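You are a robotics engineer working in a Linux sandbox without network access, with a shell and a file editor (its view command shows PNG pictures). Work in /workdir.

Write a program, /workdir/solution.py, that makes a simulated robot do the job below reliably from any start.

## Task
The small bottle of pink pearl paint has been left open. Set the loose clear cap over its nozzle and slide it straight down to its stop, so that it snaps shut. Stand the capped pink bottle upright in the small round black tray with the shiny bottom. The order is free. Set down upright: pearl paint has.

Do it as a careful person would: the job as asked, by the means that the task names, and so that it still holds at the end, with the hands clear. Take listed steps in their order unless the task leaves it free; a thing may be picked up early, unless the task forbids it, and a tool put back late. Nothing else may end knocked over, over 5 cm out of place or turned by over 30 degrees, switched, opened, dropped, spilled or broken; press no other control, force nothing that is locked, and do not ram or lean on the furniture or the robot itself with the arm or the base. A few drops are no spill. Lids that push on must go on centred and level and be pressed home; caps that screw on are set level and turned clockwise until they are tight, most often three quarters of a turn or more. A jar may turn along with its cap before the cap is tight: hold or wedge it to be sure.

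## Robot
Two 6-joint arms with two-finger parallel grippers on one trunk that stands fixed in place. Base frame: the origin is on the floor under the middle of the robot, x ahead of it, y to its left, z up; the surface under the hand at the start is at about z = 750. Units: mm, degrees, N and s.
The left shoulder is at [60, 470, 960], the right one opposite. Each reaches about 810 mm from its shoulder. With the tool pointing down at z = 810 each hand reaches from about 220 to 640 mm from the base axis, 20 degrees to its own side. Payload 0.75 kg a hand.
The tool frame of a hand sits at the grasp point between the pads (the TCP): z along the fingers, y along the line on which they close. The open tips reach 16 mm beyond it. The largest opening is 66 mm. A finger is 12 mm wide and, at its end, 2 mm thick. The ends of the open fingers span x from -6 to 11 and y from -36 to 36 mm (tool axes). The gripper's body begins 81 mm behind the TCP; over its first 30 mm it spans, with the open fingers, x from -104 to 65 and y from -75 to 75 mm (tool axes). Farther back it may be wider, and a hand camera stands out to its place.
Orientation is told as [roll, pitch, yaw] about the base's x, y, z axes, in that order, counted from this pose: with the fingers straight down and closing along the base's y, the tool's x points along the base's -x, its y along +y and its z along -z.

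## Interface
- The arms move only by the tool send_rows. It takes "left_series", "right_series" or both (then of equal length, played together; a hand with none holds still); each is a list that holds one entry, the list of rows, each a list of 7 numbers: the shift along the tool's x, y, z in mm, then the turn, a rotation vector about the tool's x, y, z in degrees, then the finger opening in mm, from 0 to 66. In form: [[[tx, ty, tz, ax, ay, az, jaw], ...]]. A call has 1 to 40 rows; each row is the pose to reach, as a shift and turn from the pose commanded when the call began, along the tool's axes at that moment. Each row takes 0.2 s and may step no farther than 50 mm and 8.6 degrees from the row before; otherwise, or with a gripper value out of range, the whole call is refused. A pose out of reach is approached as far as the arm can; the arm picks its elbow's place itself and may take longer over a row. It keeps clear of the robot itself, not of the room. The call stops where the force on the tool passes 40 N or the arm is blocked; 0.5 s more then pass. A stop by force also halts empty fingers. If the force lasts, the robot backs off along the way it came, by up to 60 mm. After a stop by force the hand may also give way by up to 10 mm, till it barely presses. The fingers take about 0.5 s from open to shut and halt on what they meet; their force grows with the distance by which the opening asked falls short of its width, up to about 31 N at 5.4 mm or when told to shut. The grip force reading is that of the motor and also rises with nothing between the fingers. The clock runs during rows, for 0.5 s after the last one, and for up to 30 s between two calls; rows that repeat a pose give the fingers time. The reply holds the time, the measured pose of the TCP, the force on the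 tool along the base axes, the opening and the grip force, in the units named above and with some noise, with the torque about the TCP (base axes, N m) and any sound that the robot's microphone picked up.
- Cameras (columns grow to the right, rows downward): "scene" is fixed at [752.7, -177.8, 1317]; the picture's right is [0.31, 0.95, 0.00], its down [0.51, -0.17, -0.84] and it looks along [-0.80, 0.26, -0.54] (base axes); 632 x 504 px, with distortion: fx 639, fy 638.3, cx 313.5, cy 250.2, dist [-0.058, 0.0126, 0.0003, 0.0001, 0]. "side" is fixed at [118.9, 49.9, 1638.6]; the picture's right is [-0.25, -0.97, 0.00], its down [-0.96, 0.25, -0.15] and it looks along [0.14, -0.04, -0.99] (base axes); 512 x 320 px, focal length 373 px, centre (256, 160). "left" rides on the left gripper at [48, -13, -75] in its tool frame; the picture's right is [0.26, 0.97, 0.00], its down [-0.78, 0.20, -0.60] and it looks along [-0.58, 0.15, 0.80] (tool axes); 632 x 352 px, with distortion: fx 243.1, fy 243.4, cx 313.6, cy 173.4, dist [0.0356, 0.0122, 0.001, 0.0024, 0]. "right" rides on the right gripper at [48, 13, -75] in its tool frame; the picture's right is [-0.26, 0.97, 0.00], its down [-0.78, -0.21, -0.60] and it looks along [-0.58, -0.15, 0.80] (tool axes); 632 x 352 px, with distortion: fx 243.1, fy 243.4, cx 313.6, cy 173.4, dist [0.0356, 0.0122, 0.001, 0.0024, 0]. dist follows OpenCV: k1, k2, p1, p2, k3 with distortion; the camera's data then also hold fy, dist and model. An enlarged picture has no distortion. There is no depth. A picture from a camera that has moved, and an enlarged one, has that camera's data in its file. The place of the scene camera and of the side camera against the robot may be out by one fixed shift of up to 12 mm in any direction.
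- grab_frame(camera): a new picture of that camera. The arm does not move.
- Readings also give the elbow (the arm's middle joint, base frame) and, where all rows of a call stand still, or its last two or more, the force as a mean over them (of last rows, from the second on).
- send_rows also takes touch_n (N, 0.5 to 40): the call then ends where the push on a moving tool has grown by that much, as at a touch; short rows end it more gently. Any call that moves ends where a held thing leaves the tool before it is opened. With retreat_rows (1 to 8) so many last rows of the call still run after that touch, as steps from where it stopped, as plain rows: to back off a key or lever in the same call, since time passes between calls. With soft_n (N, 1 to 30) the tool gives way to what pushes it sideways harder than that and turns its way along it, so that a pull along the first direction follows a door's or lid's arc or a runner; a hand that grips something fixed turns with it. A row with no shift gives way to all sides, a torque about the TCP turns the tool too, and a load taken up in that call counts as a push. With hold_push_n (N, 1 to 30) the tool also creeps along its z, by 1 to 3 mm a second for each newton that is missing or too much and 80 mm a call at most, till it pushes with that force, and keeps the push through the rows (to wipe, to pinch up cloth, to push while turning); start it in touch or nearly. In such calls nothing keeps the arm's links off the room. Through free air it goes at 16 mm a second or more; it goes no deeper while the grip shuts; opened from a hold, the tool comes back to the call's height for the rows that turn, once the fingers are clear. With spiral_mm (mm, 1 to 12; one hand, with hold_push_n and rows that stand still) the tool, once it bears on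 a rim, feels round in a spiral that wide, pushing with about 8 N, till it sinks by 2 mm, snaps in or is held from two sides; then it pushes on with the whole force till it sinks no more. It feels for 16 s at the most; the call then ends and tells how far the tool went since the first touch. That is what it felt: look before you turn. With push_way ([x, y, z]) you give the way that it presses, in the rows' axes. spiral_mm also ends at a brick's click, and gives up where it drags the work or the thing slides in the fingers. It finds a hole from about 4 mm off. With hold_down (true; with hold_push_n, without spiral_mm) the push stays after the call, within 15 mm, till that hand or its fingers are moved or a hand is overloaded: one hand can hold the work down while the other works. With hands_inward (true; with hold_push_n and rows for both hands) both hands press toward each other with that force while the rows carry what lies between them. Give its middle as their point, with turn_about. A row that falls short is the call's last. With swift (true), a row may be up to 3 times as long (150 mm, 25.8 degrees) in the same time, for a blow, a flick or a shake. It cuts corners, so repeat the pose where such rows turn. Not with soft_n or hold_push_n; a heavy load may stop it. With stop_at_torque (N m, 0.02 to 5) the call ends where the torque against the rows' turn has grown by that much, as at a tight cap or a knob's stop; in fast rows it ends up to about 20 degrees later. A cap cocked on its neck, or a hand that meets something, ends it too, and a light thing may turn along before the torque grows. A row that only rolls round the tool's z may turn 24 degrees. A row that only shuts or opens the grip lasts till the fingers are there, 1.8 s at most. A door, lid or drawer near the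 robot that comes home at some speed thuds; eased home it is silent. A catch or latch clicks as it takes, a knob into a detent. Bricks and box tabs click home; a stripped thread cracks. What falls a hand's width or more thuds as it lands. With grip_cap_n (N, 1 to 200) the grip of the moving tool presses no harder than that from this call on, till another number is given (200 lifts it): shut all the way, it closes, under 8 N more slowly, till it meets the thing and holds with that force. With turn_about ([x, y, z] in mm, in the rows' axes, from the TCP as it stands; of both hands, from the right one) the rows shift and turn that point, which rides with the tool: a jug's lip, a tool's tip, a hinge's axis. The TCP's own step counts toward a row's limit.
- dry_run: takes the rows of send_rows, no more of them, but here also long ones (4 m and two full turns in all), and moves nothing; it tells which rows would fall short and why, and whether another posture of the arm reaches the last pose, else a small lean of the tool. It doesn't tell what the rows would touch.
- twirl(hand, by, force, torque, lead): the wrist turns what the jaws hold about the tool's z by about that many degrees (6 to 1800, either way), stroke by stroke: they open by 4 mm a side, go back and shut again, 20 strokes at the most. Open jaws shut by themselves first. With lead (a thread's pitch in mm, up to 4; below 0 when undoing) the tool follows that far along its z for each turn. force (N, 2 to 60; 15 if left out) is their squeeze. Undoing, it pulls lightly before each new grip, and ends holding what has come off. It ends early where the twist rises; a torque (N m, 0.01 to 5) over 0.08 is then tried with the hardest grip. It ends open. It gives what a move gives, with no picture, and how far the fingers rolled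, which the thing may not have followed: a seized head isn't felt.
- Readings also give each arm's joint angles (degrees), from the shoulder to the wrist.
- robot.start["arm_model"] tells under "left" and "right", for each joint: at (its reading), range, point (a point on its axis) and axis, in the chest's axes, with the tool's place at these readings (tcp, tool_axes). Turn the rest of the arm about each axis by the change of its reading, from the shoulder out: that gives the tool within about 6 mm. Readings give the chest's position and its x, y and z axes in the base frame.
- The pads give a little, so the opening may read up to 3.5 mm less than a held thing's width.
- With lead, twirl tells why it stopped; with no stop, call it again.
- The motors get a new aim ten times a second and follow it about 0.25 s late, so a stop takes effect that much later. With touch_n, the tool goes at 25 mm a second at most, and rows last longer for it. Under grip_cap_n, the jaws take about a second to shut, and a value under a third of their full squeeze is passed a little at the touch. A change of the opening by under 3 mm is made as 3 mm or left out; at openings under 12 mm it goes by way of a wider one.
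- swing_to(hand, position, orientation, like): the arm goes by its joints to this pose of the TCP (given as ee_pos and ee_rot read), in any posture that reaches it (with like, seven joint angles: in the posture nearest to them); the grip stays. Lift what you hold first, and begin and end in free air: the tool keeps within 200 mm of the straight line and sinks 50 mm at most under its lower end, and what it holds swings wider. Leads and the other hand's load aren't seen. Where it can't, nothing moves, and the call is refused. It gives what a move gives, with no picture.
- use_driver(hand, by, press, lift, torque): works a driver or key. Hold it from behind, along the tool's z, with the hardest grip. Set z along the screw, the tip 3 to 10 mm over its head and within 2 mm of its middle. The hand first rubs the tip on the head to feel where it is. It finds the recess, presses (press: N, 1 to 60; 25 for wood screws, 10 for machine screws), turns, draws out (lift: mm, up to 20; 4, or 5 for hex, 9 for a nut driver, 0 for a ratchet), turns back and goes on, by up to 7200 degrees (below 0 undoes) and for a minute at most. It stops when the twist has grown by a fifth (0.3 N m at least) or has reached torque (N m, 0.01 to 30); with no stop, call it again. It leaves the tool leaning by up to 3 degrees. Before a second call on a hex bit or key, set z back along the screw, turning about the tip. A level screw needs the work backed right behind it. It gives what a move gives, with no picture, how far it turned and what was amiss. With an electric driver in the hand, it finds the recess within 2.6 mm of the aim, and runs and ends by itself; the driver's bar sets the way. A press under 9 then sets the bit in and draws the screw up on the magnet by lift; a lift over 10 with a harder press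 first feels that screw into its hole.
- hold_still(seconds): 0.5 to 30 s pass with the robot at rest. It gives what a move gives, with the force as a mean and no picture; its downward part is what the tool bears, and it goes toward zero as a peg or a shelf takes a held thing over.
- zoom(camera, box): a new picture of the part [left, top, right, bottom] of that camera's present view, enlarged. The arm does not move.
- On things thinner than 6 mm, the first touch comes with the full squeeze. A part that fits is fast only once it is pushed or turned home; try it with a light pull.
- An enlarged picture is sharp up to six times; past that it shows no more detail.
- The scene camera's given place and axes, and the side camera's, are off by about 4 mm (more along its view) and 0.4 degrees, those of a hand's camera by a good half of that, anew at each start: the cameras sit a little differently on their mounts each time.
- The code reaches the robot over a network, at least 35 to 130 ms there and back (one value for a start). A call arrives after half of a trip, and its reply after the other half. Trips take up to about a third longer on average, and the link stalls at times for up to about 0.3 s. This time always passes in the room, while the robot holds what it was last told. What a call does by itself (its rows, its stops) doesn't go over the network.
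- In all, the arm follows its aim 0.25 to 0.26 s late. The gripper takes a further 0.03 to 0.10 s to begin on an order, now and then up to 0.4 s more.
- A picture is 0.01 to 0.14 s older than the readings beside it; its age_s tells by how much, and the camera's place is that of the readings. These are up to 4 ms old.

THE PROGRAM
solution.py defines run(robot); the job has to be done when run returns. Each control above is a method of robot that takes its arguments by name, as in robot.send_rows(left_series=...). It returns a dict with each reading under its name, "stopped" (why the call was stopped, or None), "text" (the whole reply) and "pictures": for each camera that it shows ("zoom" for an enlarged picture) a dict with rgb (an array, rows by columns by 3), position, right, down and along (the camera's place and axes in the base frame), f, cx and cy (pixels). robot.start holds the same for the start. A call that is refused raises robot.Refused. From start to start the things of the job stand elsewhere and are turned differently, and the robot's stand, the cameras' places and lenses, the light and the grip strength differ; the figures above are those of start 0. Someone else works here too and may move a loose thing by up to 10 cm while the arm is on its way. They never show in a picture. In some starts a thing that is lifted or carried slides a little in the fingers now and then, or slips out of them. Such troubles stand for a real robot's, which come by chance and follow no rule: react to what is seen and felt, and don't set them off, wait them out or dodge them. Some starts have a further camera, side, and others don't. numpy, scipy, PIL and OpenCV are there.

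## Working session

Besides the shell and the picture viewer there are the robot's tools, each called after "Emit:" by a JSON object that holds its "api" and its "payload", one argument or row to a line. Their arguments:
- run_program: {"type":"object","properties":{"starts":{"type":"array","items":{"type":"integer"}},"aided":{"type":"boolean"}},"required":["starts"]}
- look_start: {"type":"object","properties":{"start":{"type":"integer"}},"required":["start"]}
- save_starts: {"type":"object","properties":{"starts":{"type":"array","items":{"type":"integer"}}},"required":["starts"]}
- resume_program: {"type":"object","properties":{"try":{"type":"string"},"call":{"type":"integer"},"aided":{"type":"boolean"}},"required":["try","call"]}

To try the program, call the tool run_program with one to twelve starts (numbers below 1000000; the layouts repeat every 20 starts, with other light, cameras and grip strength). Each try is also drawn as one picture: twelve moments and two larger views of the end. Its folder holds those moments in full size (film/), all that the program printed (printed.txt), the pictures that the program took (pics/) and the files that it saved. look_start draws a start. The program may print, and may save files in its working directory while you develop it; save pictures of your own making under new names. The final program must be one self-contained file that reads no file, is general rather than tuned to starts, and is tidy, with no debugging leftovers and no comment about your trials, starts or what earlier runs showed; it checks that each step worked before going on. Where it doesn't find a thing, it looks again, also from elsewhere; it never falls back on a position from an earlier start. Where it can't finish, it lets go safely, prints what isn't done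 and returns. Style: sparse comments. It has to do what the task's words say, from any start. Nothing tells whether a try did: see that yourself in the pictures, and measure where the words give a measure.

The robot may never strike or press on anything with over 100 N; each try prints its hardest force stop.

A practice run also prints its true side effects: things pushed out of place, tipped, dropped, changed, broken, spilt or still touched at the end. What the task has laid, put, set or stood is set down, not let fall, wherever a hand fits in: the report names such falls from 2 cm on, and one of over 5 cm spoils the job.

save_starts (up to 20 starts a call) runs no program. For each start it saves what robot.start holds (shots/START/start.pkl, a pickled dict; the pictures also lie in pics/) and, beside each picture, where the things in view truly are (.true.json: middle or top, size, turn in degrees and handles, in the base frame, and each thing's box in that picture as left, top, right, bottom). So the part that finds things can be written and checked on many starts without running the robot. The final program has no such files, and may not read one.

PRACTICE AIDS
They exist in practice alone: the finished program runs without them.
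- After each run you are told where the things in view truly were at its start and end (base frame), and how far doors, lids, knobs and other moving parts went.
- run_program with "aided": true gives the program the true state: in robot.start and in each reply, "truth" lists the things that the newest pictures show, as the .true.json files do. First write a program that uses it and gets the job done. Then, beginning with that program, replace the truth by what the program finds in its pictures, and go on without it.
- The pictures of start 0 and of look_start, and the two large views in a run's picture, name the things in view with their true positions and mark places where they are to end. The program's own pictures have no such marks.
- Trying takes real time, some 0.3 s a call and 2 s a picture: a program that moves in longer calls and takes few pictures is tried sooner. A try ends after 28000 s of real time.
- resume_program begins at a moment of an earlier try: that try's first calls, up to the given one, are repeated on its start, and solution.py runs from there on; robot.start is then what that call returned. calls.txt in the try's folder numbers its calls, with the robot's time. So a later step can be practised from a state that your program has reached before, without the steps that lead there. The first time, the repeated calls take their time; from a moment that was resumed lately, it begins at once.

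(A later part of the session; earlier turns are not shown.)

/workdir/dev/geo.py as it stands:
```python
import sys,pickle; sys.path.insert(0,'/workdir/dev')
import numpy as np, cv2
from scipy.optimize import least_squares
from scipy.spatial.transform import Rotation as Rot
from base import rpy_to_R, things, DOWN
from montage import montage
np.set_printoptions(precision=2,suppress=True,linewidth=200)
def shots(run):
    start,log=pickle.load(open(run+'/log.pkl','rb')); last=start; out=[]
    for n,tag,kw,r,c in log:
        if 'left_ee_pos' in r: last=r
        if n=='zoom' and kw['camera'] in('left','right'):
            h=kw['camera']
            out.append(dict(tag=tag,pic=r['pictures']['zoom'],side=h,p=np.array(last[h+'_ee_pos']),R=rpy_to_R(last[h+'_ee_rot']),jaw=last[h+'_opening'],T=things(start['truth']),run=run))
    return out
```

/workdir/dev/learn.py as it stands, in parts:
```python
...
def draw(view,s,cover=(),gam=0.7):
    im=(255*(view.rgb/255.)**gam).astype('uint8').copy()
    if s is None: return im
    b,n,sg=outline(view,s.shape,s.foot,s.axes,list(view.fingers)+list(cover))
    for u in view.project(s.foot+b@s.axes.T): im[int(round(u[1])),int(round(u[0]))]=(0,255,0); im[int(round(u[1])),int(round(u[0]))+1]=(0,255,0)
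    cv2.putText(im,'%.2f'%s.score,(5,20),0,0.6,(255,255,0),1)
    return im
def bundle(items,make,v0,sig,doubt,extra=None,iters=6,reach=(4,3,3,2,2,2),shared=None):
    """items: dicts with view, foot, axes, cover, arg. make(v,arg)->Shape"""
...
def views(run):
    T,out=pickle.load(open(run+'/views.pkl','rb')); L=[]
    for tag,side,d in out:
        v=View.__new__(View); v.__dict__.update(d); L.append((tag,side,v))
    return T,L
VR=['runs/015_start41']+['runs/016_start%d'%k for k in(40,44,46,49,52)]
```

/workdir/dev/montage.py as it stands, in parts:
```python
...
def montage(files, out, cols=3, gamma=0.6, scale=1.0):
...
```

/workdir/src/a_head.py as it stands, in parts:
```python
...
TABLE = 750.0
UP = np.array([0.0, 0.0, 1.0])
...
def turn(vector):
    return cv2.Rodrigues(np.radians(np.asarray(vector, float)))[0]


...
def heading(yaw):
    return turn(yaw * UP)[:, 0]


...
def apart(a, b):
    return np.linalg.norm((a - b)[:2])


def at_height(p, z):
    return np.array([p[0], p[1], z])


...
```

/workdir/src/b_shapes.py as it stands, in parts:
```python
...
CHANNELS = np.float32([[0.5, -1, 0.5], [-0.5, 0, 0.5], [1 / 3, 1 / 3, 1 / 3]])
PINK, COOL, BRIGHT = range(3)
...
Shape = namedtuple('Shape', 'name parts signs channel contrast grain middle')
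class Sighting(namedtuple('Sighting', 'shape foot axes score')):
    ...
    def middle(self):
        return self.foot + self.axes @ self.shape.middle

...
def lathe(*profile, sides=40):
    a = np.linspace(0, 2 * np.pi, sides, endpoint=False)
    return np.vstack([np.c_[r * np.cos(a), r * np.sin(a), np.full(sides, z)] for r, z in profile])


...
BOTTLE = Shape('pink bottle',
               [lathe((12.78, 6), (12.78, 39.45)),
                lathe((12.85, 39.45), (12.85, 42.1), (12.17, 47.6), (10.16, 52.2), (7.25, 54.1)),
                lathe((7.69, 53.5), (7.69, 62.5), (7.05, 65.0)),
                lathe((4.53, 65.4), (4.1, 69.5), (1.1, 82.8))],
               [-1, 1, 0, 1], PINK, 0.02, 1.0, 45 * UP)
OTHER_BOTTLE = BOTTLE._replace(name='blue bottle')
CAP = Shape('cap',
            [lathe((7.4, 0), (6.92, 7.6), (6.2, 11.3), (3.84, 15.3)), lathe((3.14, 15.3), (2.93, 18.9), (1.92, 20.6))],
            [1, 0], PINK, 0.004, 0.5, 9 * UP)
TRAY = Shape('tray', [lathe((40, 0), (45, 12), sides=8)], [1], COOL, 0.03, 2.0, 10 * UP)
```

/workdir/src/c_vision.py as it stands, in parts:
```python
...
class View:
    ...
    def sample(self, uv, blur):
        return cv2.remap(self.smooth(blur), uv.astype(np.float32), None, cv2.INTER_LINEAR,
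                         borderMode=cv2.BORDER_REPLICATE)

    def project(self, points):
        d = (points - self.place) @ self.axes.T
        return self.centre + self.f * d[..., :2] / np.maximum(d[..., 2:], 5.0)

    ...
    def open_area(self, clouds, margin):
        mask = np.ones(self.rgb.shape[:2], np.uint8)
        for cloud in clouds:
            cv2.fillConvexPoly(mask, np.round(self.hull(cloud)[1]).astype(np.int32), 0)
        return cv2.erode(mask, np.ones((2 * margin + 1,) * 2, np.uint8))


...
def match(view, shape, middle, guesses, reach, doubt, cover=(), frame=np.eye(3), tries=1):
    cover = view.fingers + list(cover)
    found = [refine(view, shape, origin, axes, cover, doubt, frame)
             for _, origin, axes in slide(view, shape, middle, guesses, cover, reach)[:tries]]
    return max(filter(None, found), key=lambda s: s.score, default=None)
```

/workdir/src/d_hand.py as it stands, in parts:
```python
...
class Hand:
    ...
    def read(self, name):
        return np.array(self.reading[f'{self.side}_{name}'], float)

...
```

View /workdir/pics/m.png

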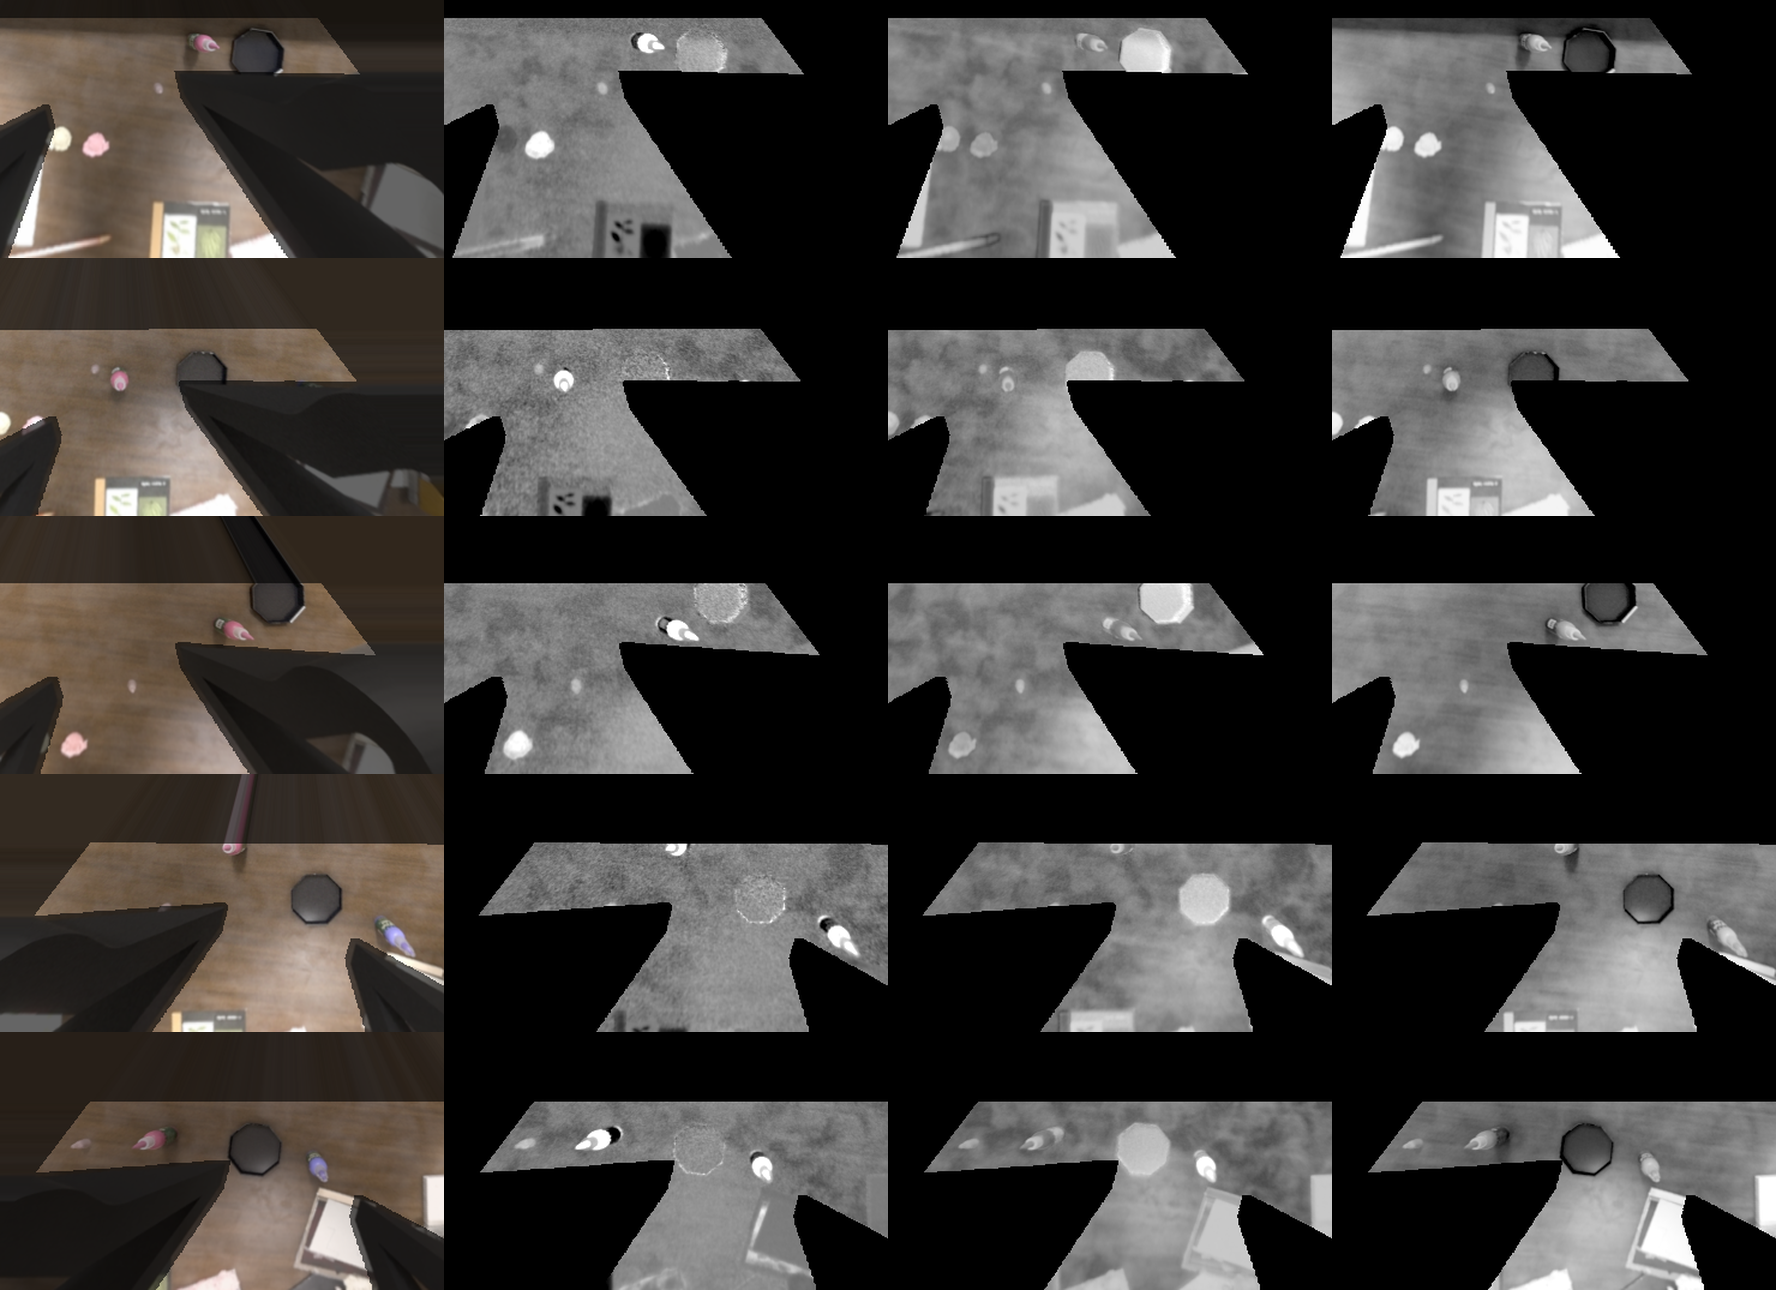

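```bash
cd /workdir; cat > dev/l5.py <<'E'
from learn import *
def mk_tray(v,arg=None): return Shape('tray',[lathe((v[0],0),(v[1],v[2]),(v[3],v[4]),sides=8)],[1],COOL,0.03,2.0,10*UP)
TV=np.array([43,46,10,46,12.])
items=[];ims=[]
for run in VR:
    T,L=views(run)
    for tag,side,v in L:
        if tag!='tray': continue
        r=match(v,mk_tray(TV),at_height(T['tray'],760),[turn(a*UP) for a in range(0,45,9)],25,[15,15,15,4,4,8])
        items.append(dict(view=v,foot=r.foot,axes=r.axes,cover=v.fingers,score=r.score,T=T))
def extra(H,g,v,n,items):
    for k in range(0,len(items),3):
        a=np.zeros(len(H)); a[n+6*k+2]=1; a[n+6*k+8]=-1; r=items[k]['foot'][2]-items[k+1]['foot'][2]
        H+=np.outer(a,a)/0.5**2; g-=a*r/0.5**2
v=bundle(items,mk_tray,TV,[4,3,3,3,.3],[30,30,30,10,10,10],iters=10,reach=(5,5,5,4,4,3,3,2,2,2),extra=extra)
for I in items: print(I['foot']-at_height(I['T']['tray'],750),np.degrees(I['axes'][:2,2]),round(I['score'],2))
montage([draw(I['view'],Sighting(mk_tray(v),I['foot'],I['axes'],I['score'])) for I in items[:3]+items[9:12]],'pics/m.png',3,1)
E
python3 dev/l5.py
```

```text
med resid 0.4844258725643158 v [45.3  46.44  5.88 46.21 11.16]
[-7.29 -3.4  -1.22] [-2.77 -0.18] 0.72
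[-5.18 -2.04 -0.7 ] [2.81 5.62] 0.73
[ 1.23 -8.18  2.98] [ 0.51 -0.57] 0.74
[ 2.36 -4.73  2.48] [3.28 2.21] 0.75
[ 1.07 -3.98  2.58] [ 2.71 -0.39] 0.75
[ 1.27 -6.34  0.69] [-2.07 -3.17] 0.74
[-17.    -3.8    2.02] [16.43  7.69] 0.76
[-11.    -1.27   1.77] [10.38  5.61] 0.77
[-0.03 -3.92 10.31] [-0.99 -4.1 ] 0.74
[ 4.57 -0.91 -4.22] [-5.25 -0.23] 0.71
[ 2.52 -2.08 -4.27] [-4.07  0.53] 0.71
[-1.08 -6.58 -6.54] [-2.47 -4.3 ] 0.76
[ -3.73 -15.12  -0.66] [-5.22  1.14] 0.69
[ -2.9  -11.38  -0.52] [-3.52  1.23] 0.7
[  7.26 -11.21   3.8 ] [-0.78 -1.03] 0.75
[10.3   1.15  2.17] [-2.93 -6.52] 0.75
[ 6.5  -0.65  2.08] [-2.   -5.96] 0.74
[ 0.65 -1.21 -3.25] [-3.56 -7.06] 0.78
```

View /workdir/pics/m.png

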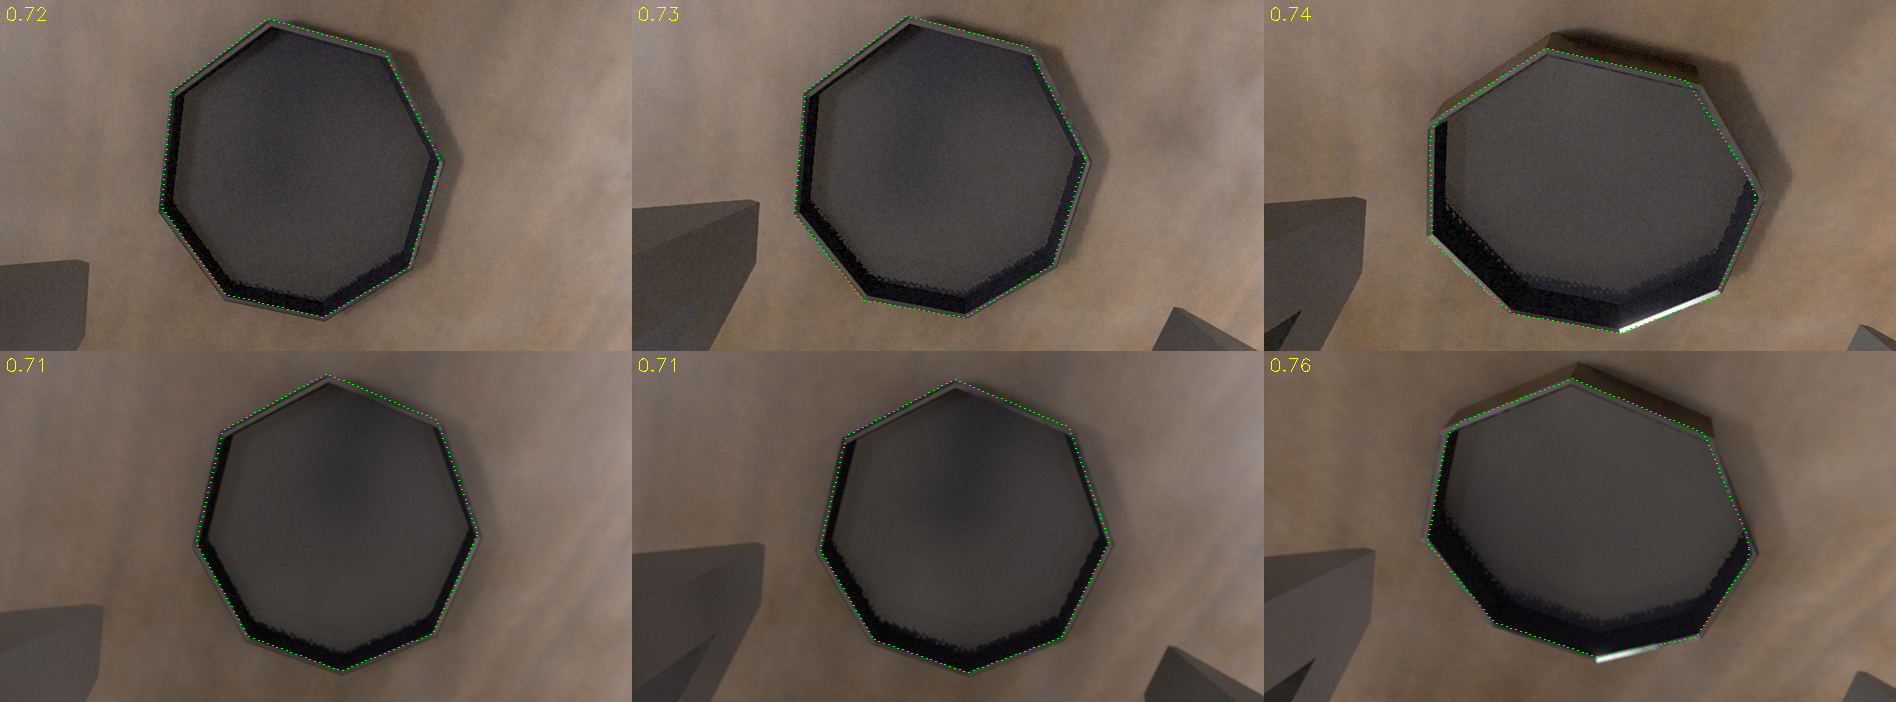

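```bash
cd /workdir; sed -i "s/^TRAY = .*/TRAY = Shape('tray', [lathe((47, 11), (47, 12), sides=8)], [1], COOL, 0.03, 2.0, 12 * UP)/" src/b_shapes.py
cat >> src/c_vision.py <<'E'

def candidates(view, shape):
    """Places on the table that have the shape's colours, likeliest first."""
    x, y = np.meshgrid(np.arange(180, 640, 2.0), np.arange(-380, 440, 2.0), indexing='ij')
    grid = np.dstack([x, y, np.full_like(x, TABLE + shape.middle[2])])
    uv = view.project(grid).astype(np.float32)
    seen = cv2.remap(view.open_area(view.fingers, 4), uv, None, cv2.INTER_NEAREST).astype(np.float32)
    if seen.sum() < 500:
        return []
    colours = np.log(view.sample(uv, 0.8)) @ CHANNELS.T
    pink, cool, bright = np.moveaxis(colours - np.median(colours[seen > 0], 0), 2, 0)

    def around(values, mm):
        blur = lambda image: cv2.GaussianBlur(image.astype(np.float32), (0, 0), mm / 2)
        return blur(values * seen) / np.maximum(blur(seen), 0.5)

    if shape is CAP:
        plain = np.where(np.abs(around(pink, 2)) > 0.16, 0, pink)
        spot = np.minimum(around(plain, 3.5) - around(plain, 12), 0.04)
        score = spot / 0.03 - 4 * around(np.abs(around(pink, 2)) > 0.16, 5)
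        score -= 0.5 * around(np.abs(around(bright, 2) - around(bright, 10)) > 0.3, 25) / 0.3
    elif shape is TRAY:
        score = around((around(cool, 2) > 0.06) & (bright < -0.2) & (np.abs(around(pink, 3)) < 0.15), 25)
        score -= around(bright > 0.5, 25) + (x < 215)
    else:
        paint = (pink > 0.15) & (cool > 0.35) if shape is OTHER_BOTTLE else (pink > 0.25) & (cool < 0.35)
        score = around(paint, 6) * (0.5 + np.minimum(5 * around(pink < -0.08, 15), 0.5))
    score = score * seen
    window = np.ones((31, 31) if shape is TRAY else (15, 15), np.uint8)
    peaks = (score >= cv2.dilate(score, window)) & (score > 0.33)
    return list(grid[peaks][np.argsort(-score[peaks])])

E
cat > dev/l6.py <<'E'
from learn import *
import inspect
src=open('/workdir/src/c_vision.py').read(); src=src[src.index('def candidates'):]
exec(src.replace("return list(grid[peaks][np.argsort(-score[peaks])])","return [(g,s) for s,g in sorted(zip(score[peaks],grid[peaks].tolist()),reverse=True)]"))
for run in VR:
    T,L=views(run)
    for sh,key in((CAP,'cap'),(BOTTLE,'bottle'),(OTHER_BOTTLE,'blue'),(TRAY,'tray')):
        row=[]
        for tag,side,v in L:
            if tag!='wide': continue
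            c=candidates(v,sh)
            row.append(' '.join(('*' if apart(np.array(g),T[key])<(28 if sh is CAP else 40) else '')+'%.2f'%s for g,s in c[:4]))
        print(run[-2:],key,' | '.join(row))
E
python3 dev/l6.py
```

```text
41 cap 1.30 *1.27 1.10 1.07 | 1.29 *1.28 1.22 1.21 | 1.29 *1.29 1.24 1.22 | 1.27 1.27 1.10 1.06 | *1.30 1.26 1.18 1.08 | *1.27 1.23 1.16 1.08
41 bottle  | *0.74 |  | *0.56 |  | 
41 blue  |  |  |  | *0.61 | *0.53
41 tray  | *0.76 | *0.88 | 0.38 | *0.72 | *0.86
40 cap 1.33 *1.30 1.22 1.17 | 1.32 1.31 *1.31 1.31 | 1.31 1.31 1.23 0.94 | 1.33 1.33 *1.32 1.27 | *1.29 1.25 1.21 1.07 | 1.31 1.08 1.05 0.98
40 bottle *0.52 |  |  | *0.69 |  | 
40 blue  |  |  | *0.62 | *0.49 | 
40 tray 0.88 |  |  | *0.85 |  | 0.46
44 cap 1.32 *1.30 1.22 1.18 | 1.33 *1.31 1.30 1.30 | 1.32 1.28 1.27 0.97 | 1.33 1.33 1.29 1.26 | 1.33 1.27 1.09 1.08 | 1.33 1.32 1.30 1.28
44 bottle *0.76 0.36 | 0.40 | 0.37 | *0.34 |  | 
44 blue  |  |  | *0.56 | *0.39 | 
44 tray *0.84 |  |  | 0.89 |  | 
46 cap 1.33 1.30 *1.27 *1.26 | 1.33 1.33 1.33 1.33 | 1.29 1.16 1.13 1.11 | 1.33 1.28 1.20 1.19 | 1.32 1.25 1.19 1.18 | *1.33 1.16 1.13 1.10
46 bottle *0.46 |  |  |  | *0.78 | 
46 blue  |  | *0.65 | *0.47 | *0.35 | 
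46 tray  | *0.78 | *0.72 | *0.76 | *0.82 | *0.73
49 cap 1.33 *1.30 1.27 1.27 | *1.31 1.31 1.26 1.15 | 1.25 1.25 1.14 1.09 | 1.31 1.22 1.18 1.13 | 1.31 *1.29 1.15 1.13 | 1.25 1.08 1.07 1.02
49 bottle *0.59 | *0.40 |  |  | *0.75 | 
49 blue  |  | *0.90 | *0.55 | *0.40 | 
49 tray  | *0.83 | *0.81 | 0.48 | *0.79 | *0.75
52 cap *1.25 1.13 1.00 0.97 | *1.28 1.13 1.11 1.06 | *1.30 1.22 1.16 1.13 | 1.30 1.28 1.16 1.15 | 1.31 1.09 0.87 0.84 | *1.27 1.02 0.55 0.53
52 bottle  | *0.54 |  | *0.83 | *0.54 | 
52 blue  |  |  | *0.80 |  | *0.66
52 tray *0.75 0.47 | *0.89 |  | *0.83 0.33 | *0.87 | 
```

```bash
cd /workdir; python3 - <<'E'
s=open('src/c_vision.py').read()
a=s.index("    def around(values, mm):"); b=s.index("    score = score * seen")
s=s[:a]+'''    def around(values, mm):
        return cv2.GaussianBlur((values * seen).astype(np.float32), (0, 0), mm / 2)

    if shape is CAP:
        spots = np.stack([around(c, 3) / np.maximum(around(1, 3), 0.7) for c in (pink, cool)])
        rings = np.stack([np.roll(spots, np.round(9 * heading(a)[:2]).astype(int), (1, 2)) for a in range(0, 360, 30)])
        rosy, pale = spots - np.percentile(rings, 75, axis=0)
        clutter = np.percentile(np.abs(rings[:, 0]), 75, axis=0) + 0.3 * np.maximum(np.median(rings[:, 1], 0) - 0.15, 0)
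        score = np.minimum(rosy / 0.04, 1) + np.clip(pale / 0.2, -0.5, 0.3) - 8 * clutter - 10 * np.maximum(spots[0] - 0.13, 0)
    elif shape is TRAY:
        score = around((around(cool, 2) > 0.06) & (bright < -0.2) & (np.abs(around(pink, 3)) < 0.15) & (x > 200), 25)
        score -= around(bright > 0.5, 25)
    else:
        paint = (pink > 0.15) & (cool > 0.35) if shape is OTHER_BOTTLE else (pink > 0.25) & (cool < 0.35)
        score = around(paint, 6) * (0.5 + np.minimum(10 * around(pink < -0.08, 15), 0.5))
'''+s[b:]
open('src/c_vision.py','w').write(s)
E
python3 dev/l6.py | grep -v blue
```

```text
41 cap *1.27 1.19 1.13 0.95 | *1.27 1.16 0.88 0.79 | 1.29 *1.25 0.96 0.64 | 1.02 0.91 0.78 0.66 | *1.24 1.13 1.12 1.03 | 1.23 *1.22 1.14 1.00
41 bottle  | *0.79 |  | *0.67 |  | 
41 tray  | *0.47 | *0.59 |  | *0.72 | *0.61
40 cap *1.26 1.04 0.69 0.58 | *1.24 1.23 1.23 1.01 | 0.82 0.82 0.57 0.51 | *1.23 1.19 1.16 0.97 | *1.27 1.24 1.07 0.92 | 0.91 0.88 0.75 0.68
40 bottle *0.65 |  |  | *0.73 |  | 
40 tray *0.74 |  |  | *0.81 |  | 0.39
44 cap *1.25 1.03 1.00 0.90 | *1.25 1.20 1.17 0.89 | 1.10 1.05 0.94 0.83 | 1.21 1.18 1.14 1.12 | 1.08 0.94 0.85 0.75 | 1.12 0.86 0.85 0.81
44 bottle *0.76 0.36 | 0.40 | 0.49 |  |  | 
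44 tray *0.81 |  |  | *0.76 |  | 
46 cap *1.24 1.24 1.07 0.87 | 1.28 *1.27 1.17 1.16 | 1.28 1.23 1.13 1.01 | 1.19 1.12 1.05 0.83 | 1.06 0.90 0.89 0.89 | 1.24 0.95 0.93 0.76
46 bottle *0.56 |  |  |  | *0.85 | 
46 tray  | *0.55 | *0.44 | *0.48 | *0.66 | *0.45
49 cap *1.26 1.02 0.74 0.66 | *1.26 1.21 1.19 1.15 | 1.29 1.16 1.14 1.05 | 1.22 1.10 0.80 0.80 | 1.24 0.86 0.84 0.82 | 0.86 0.74 0.67 0.67
49 bottle *0.72 | *0.52 |  |  | *0.77 | 
49 tray  | *0.57 | *0.54 | 0.42 | *0.78 | *0.47
52 cap *1.25 1.07 1.03 0.86 | *1.24 1.15 0.98 0.94 | *1.26 1.24 1.19 0.87 | 1.08 1.00 0.99 0.96 | 1.14 1.09 1.00 0.95 | *1.26 1.24 0.92 0.63
52 bottle  | *0.71 |  | *0.76 | *0.61 | 
52 tray *0.46 | *0.69 |  | *0.83 | *0.80 | 
```

```bash
cd /workdir; cat > dev/l7.py <<'E'
from learn import *
src=open('/workdir/src/c_vision.py').read(); src=src[src.index('def candidates'):]
exec(src.replace("return list(grid[peaks][np.argsort(-score[peaks])])","return [(g,s) for s,g in sorted(zip(score[peaks],grid[peaks].tolist()),reverse=True)]"))
ims=[]
for run,k in((VR[0],2),(VR[1],1),(VR[2],3),(VR[3],1),(VR[3],2),(VR[4],4)):
    T,L=views(run); v=L[k][2]; im=draw(v,None)
    for g,s in candidates(v,CAP)[:5]:
        u=tuple(int(a) for a in v.project(np.array(g))); cv2.circle(im,u,9,(0,255,0),1); cv2.putText(im,'%.2f'%s,(u[0]+8,u[1]+18),0,.4,(255,255,0))
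    ims.append(im[:260])
montage(ims,'pics/m.png',3,1)
E
python3 dev/l7.py && echo ok
```

```text
ok
```

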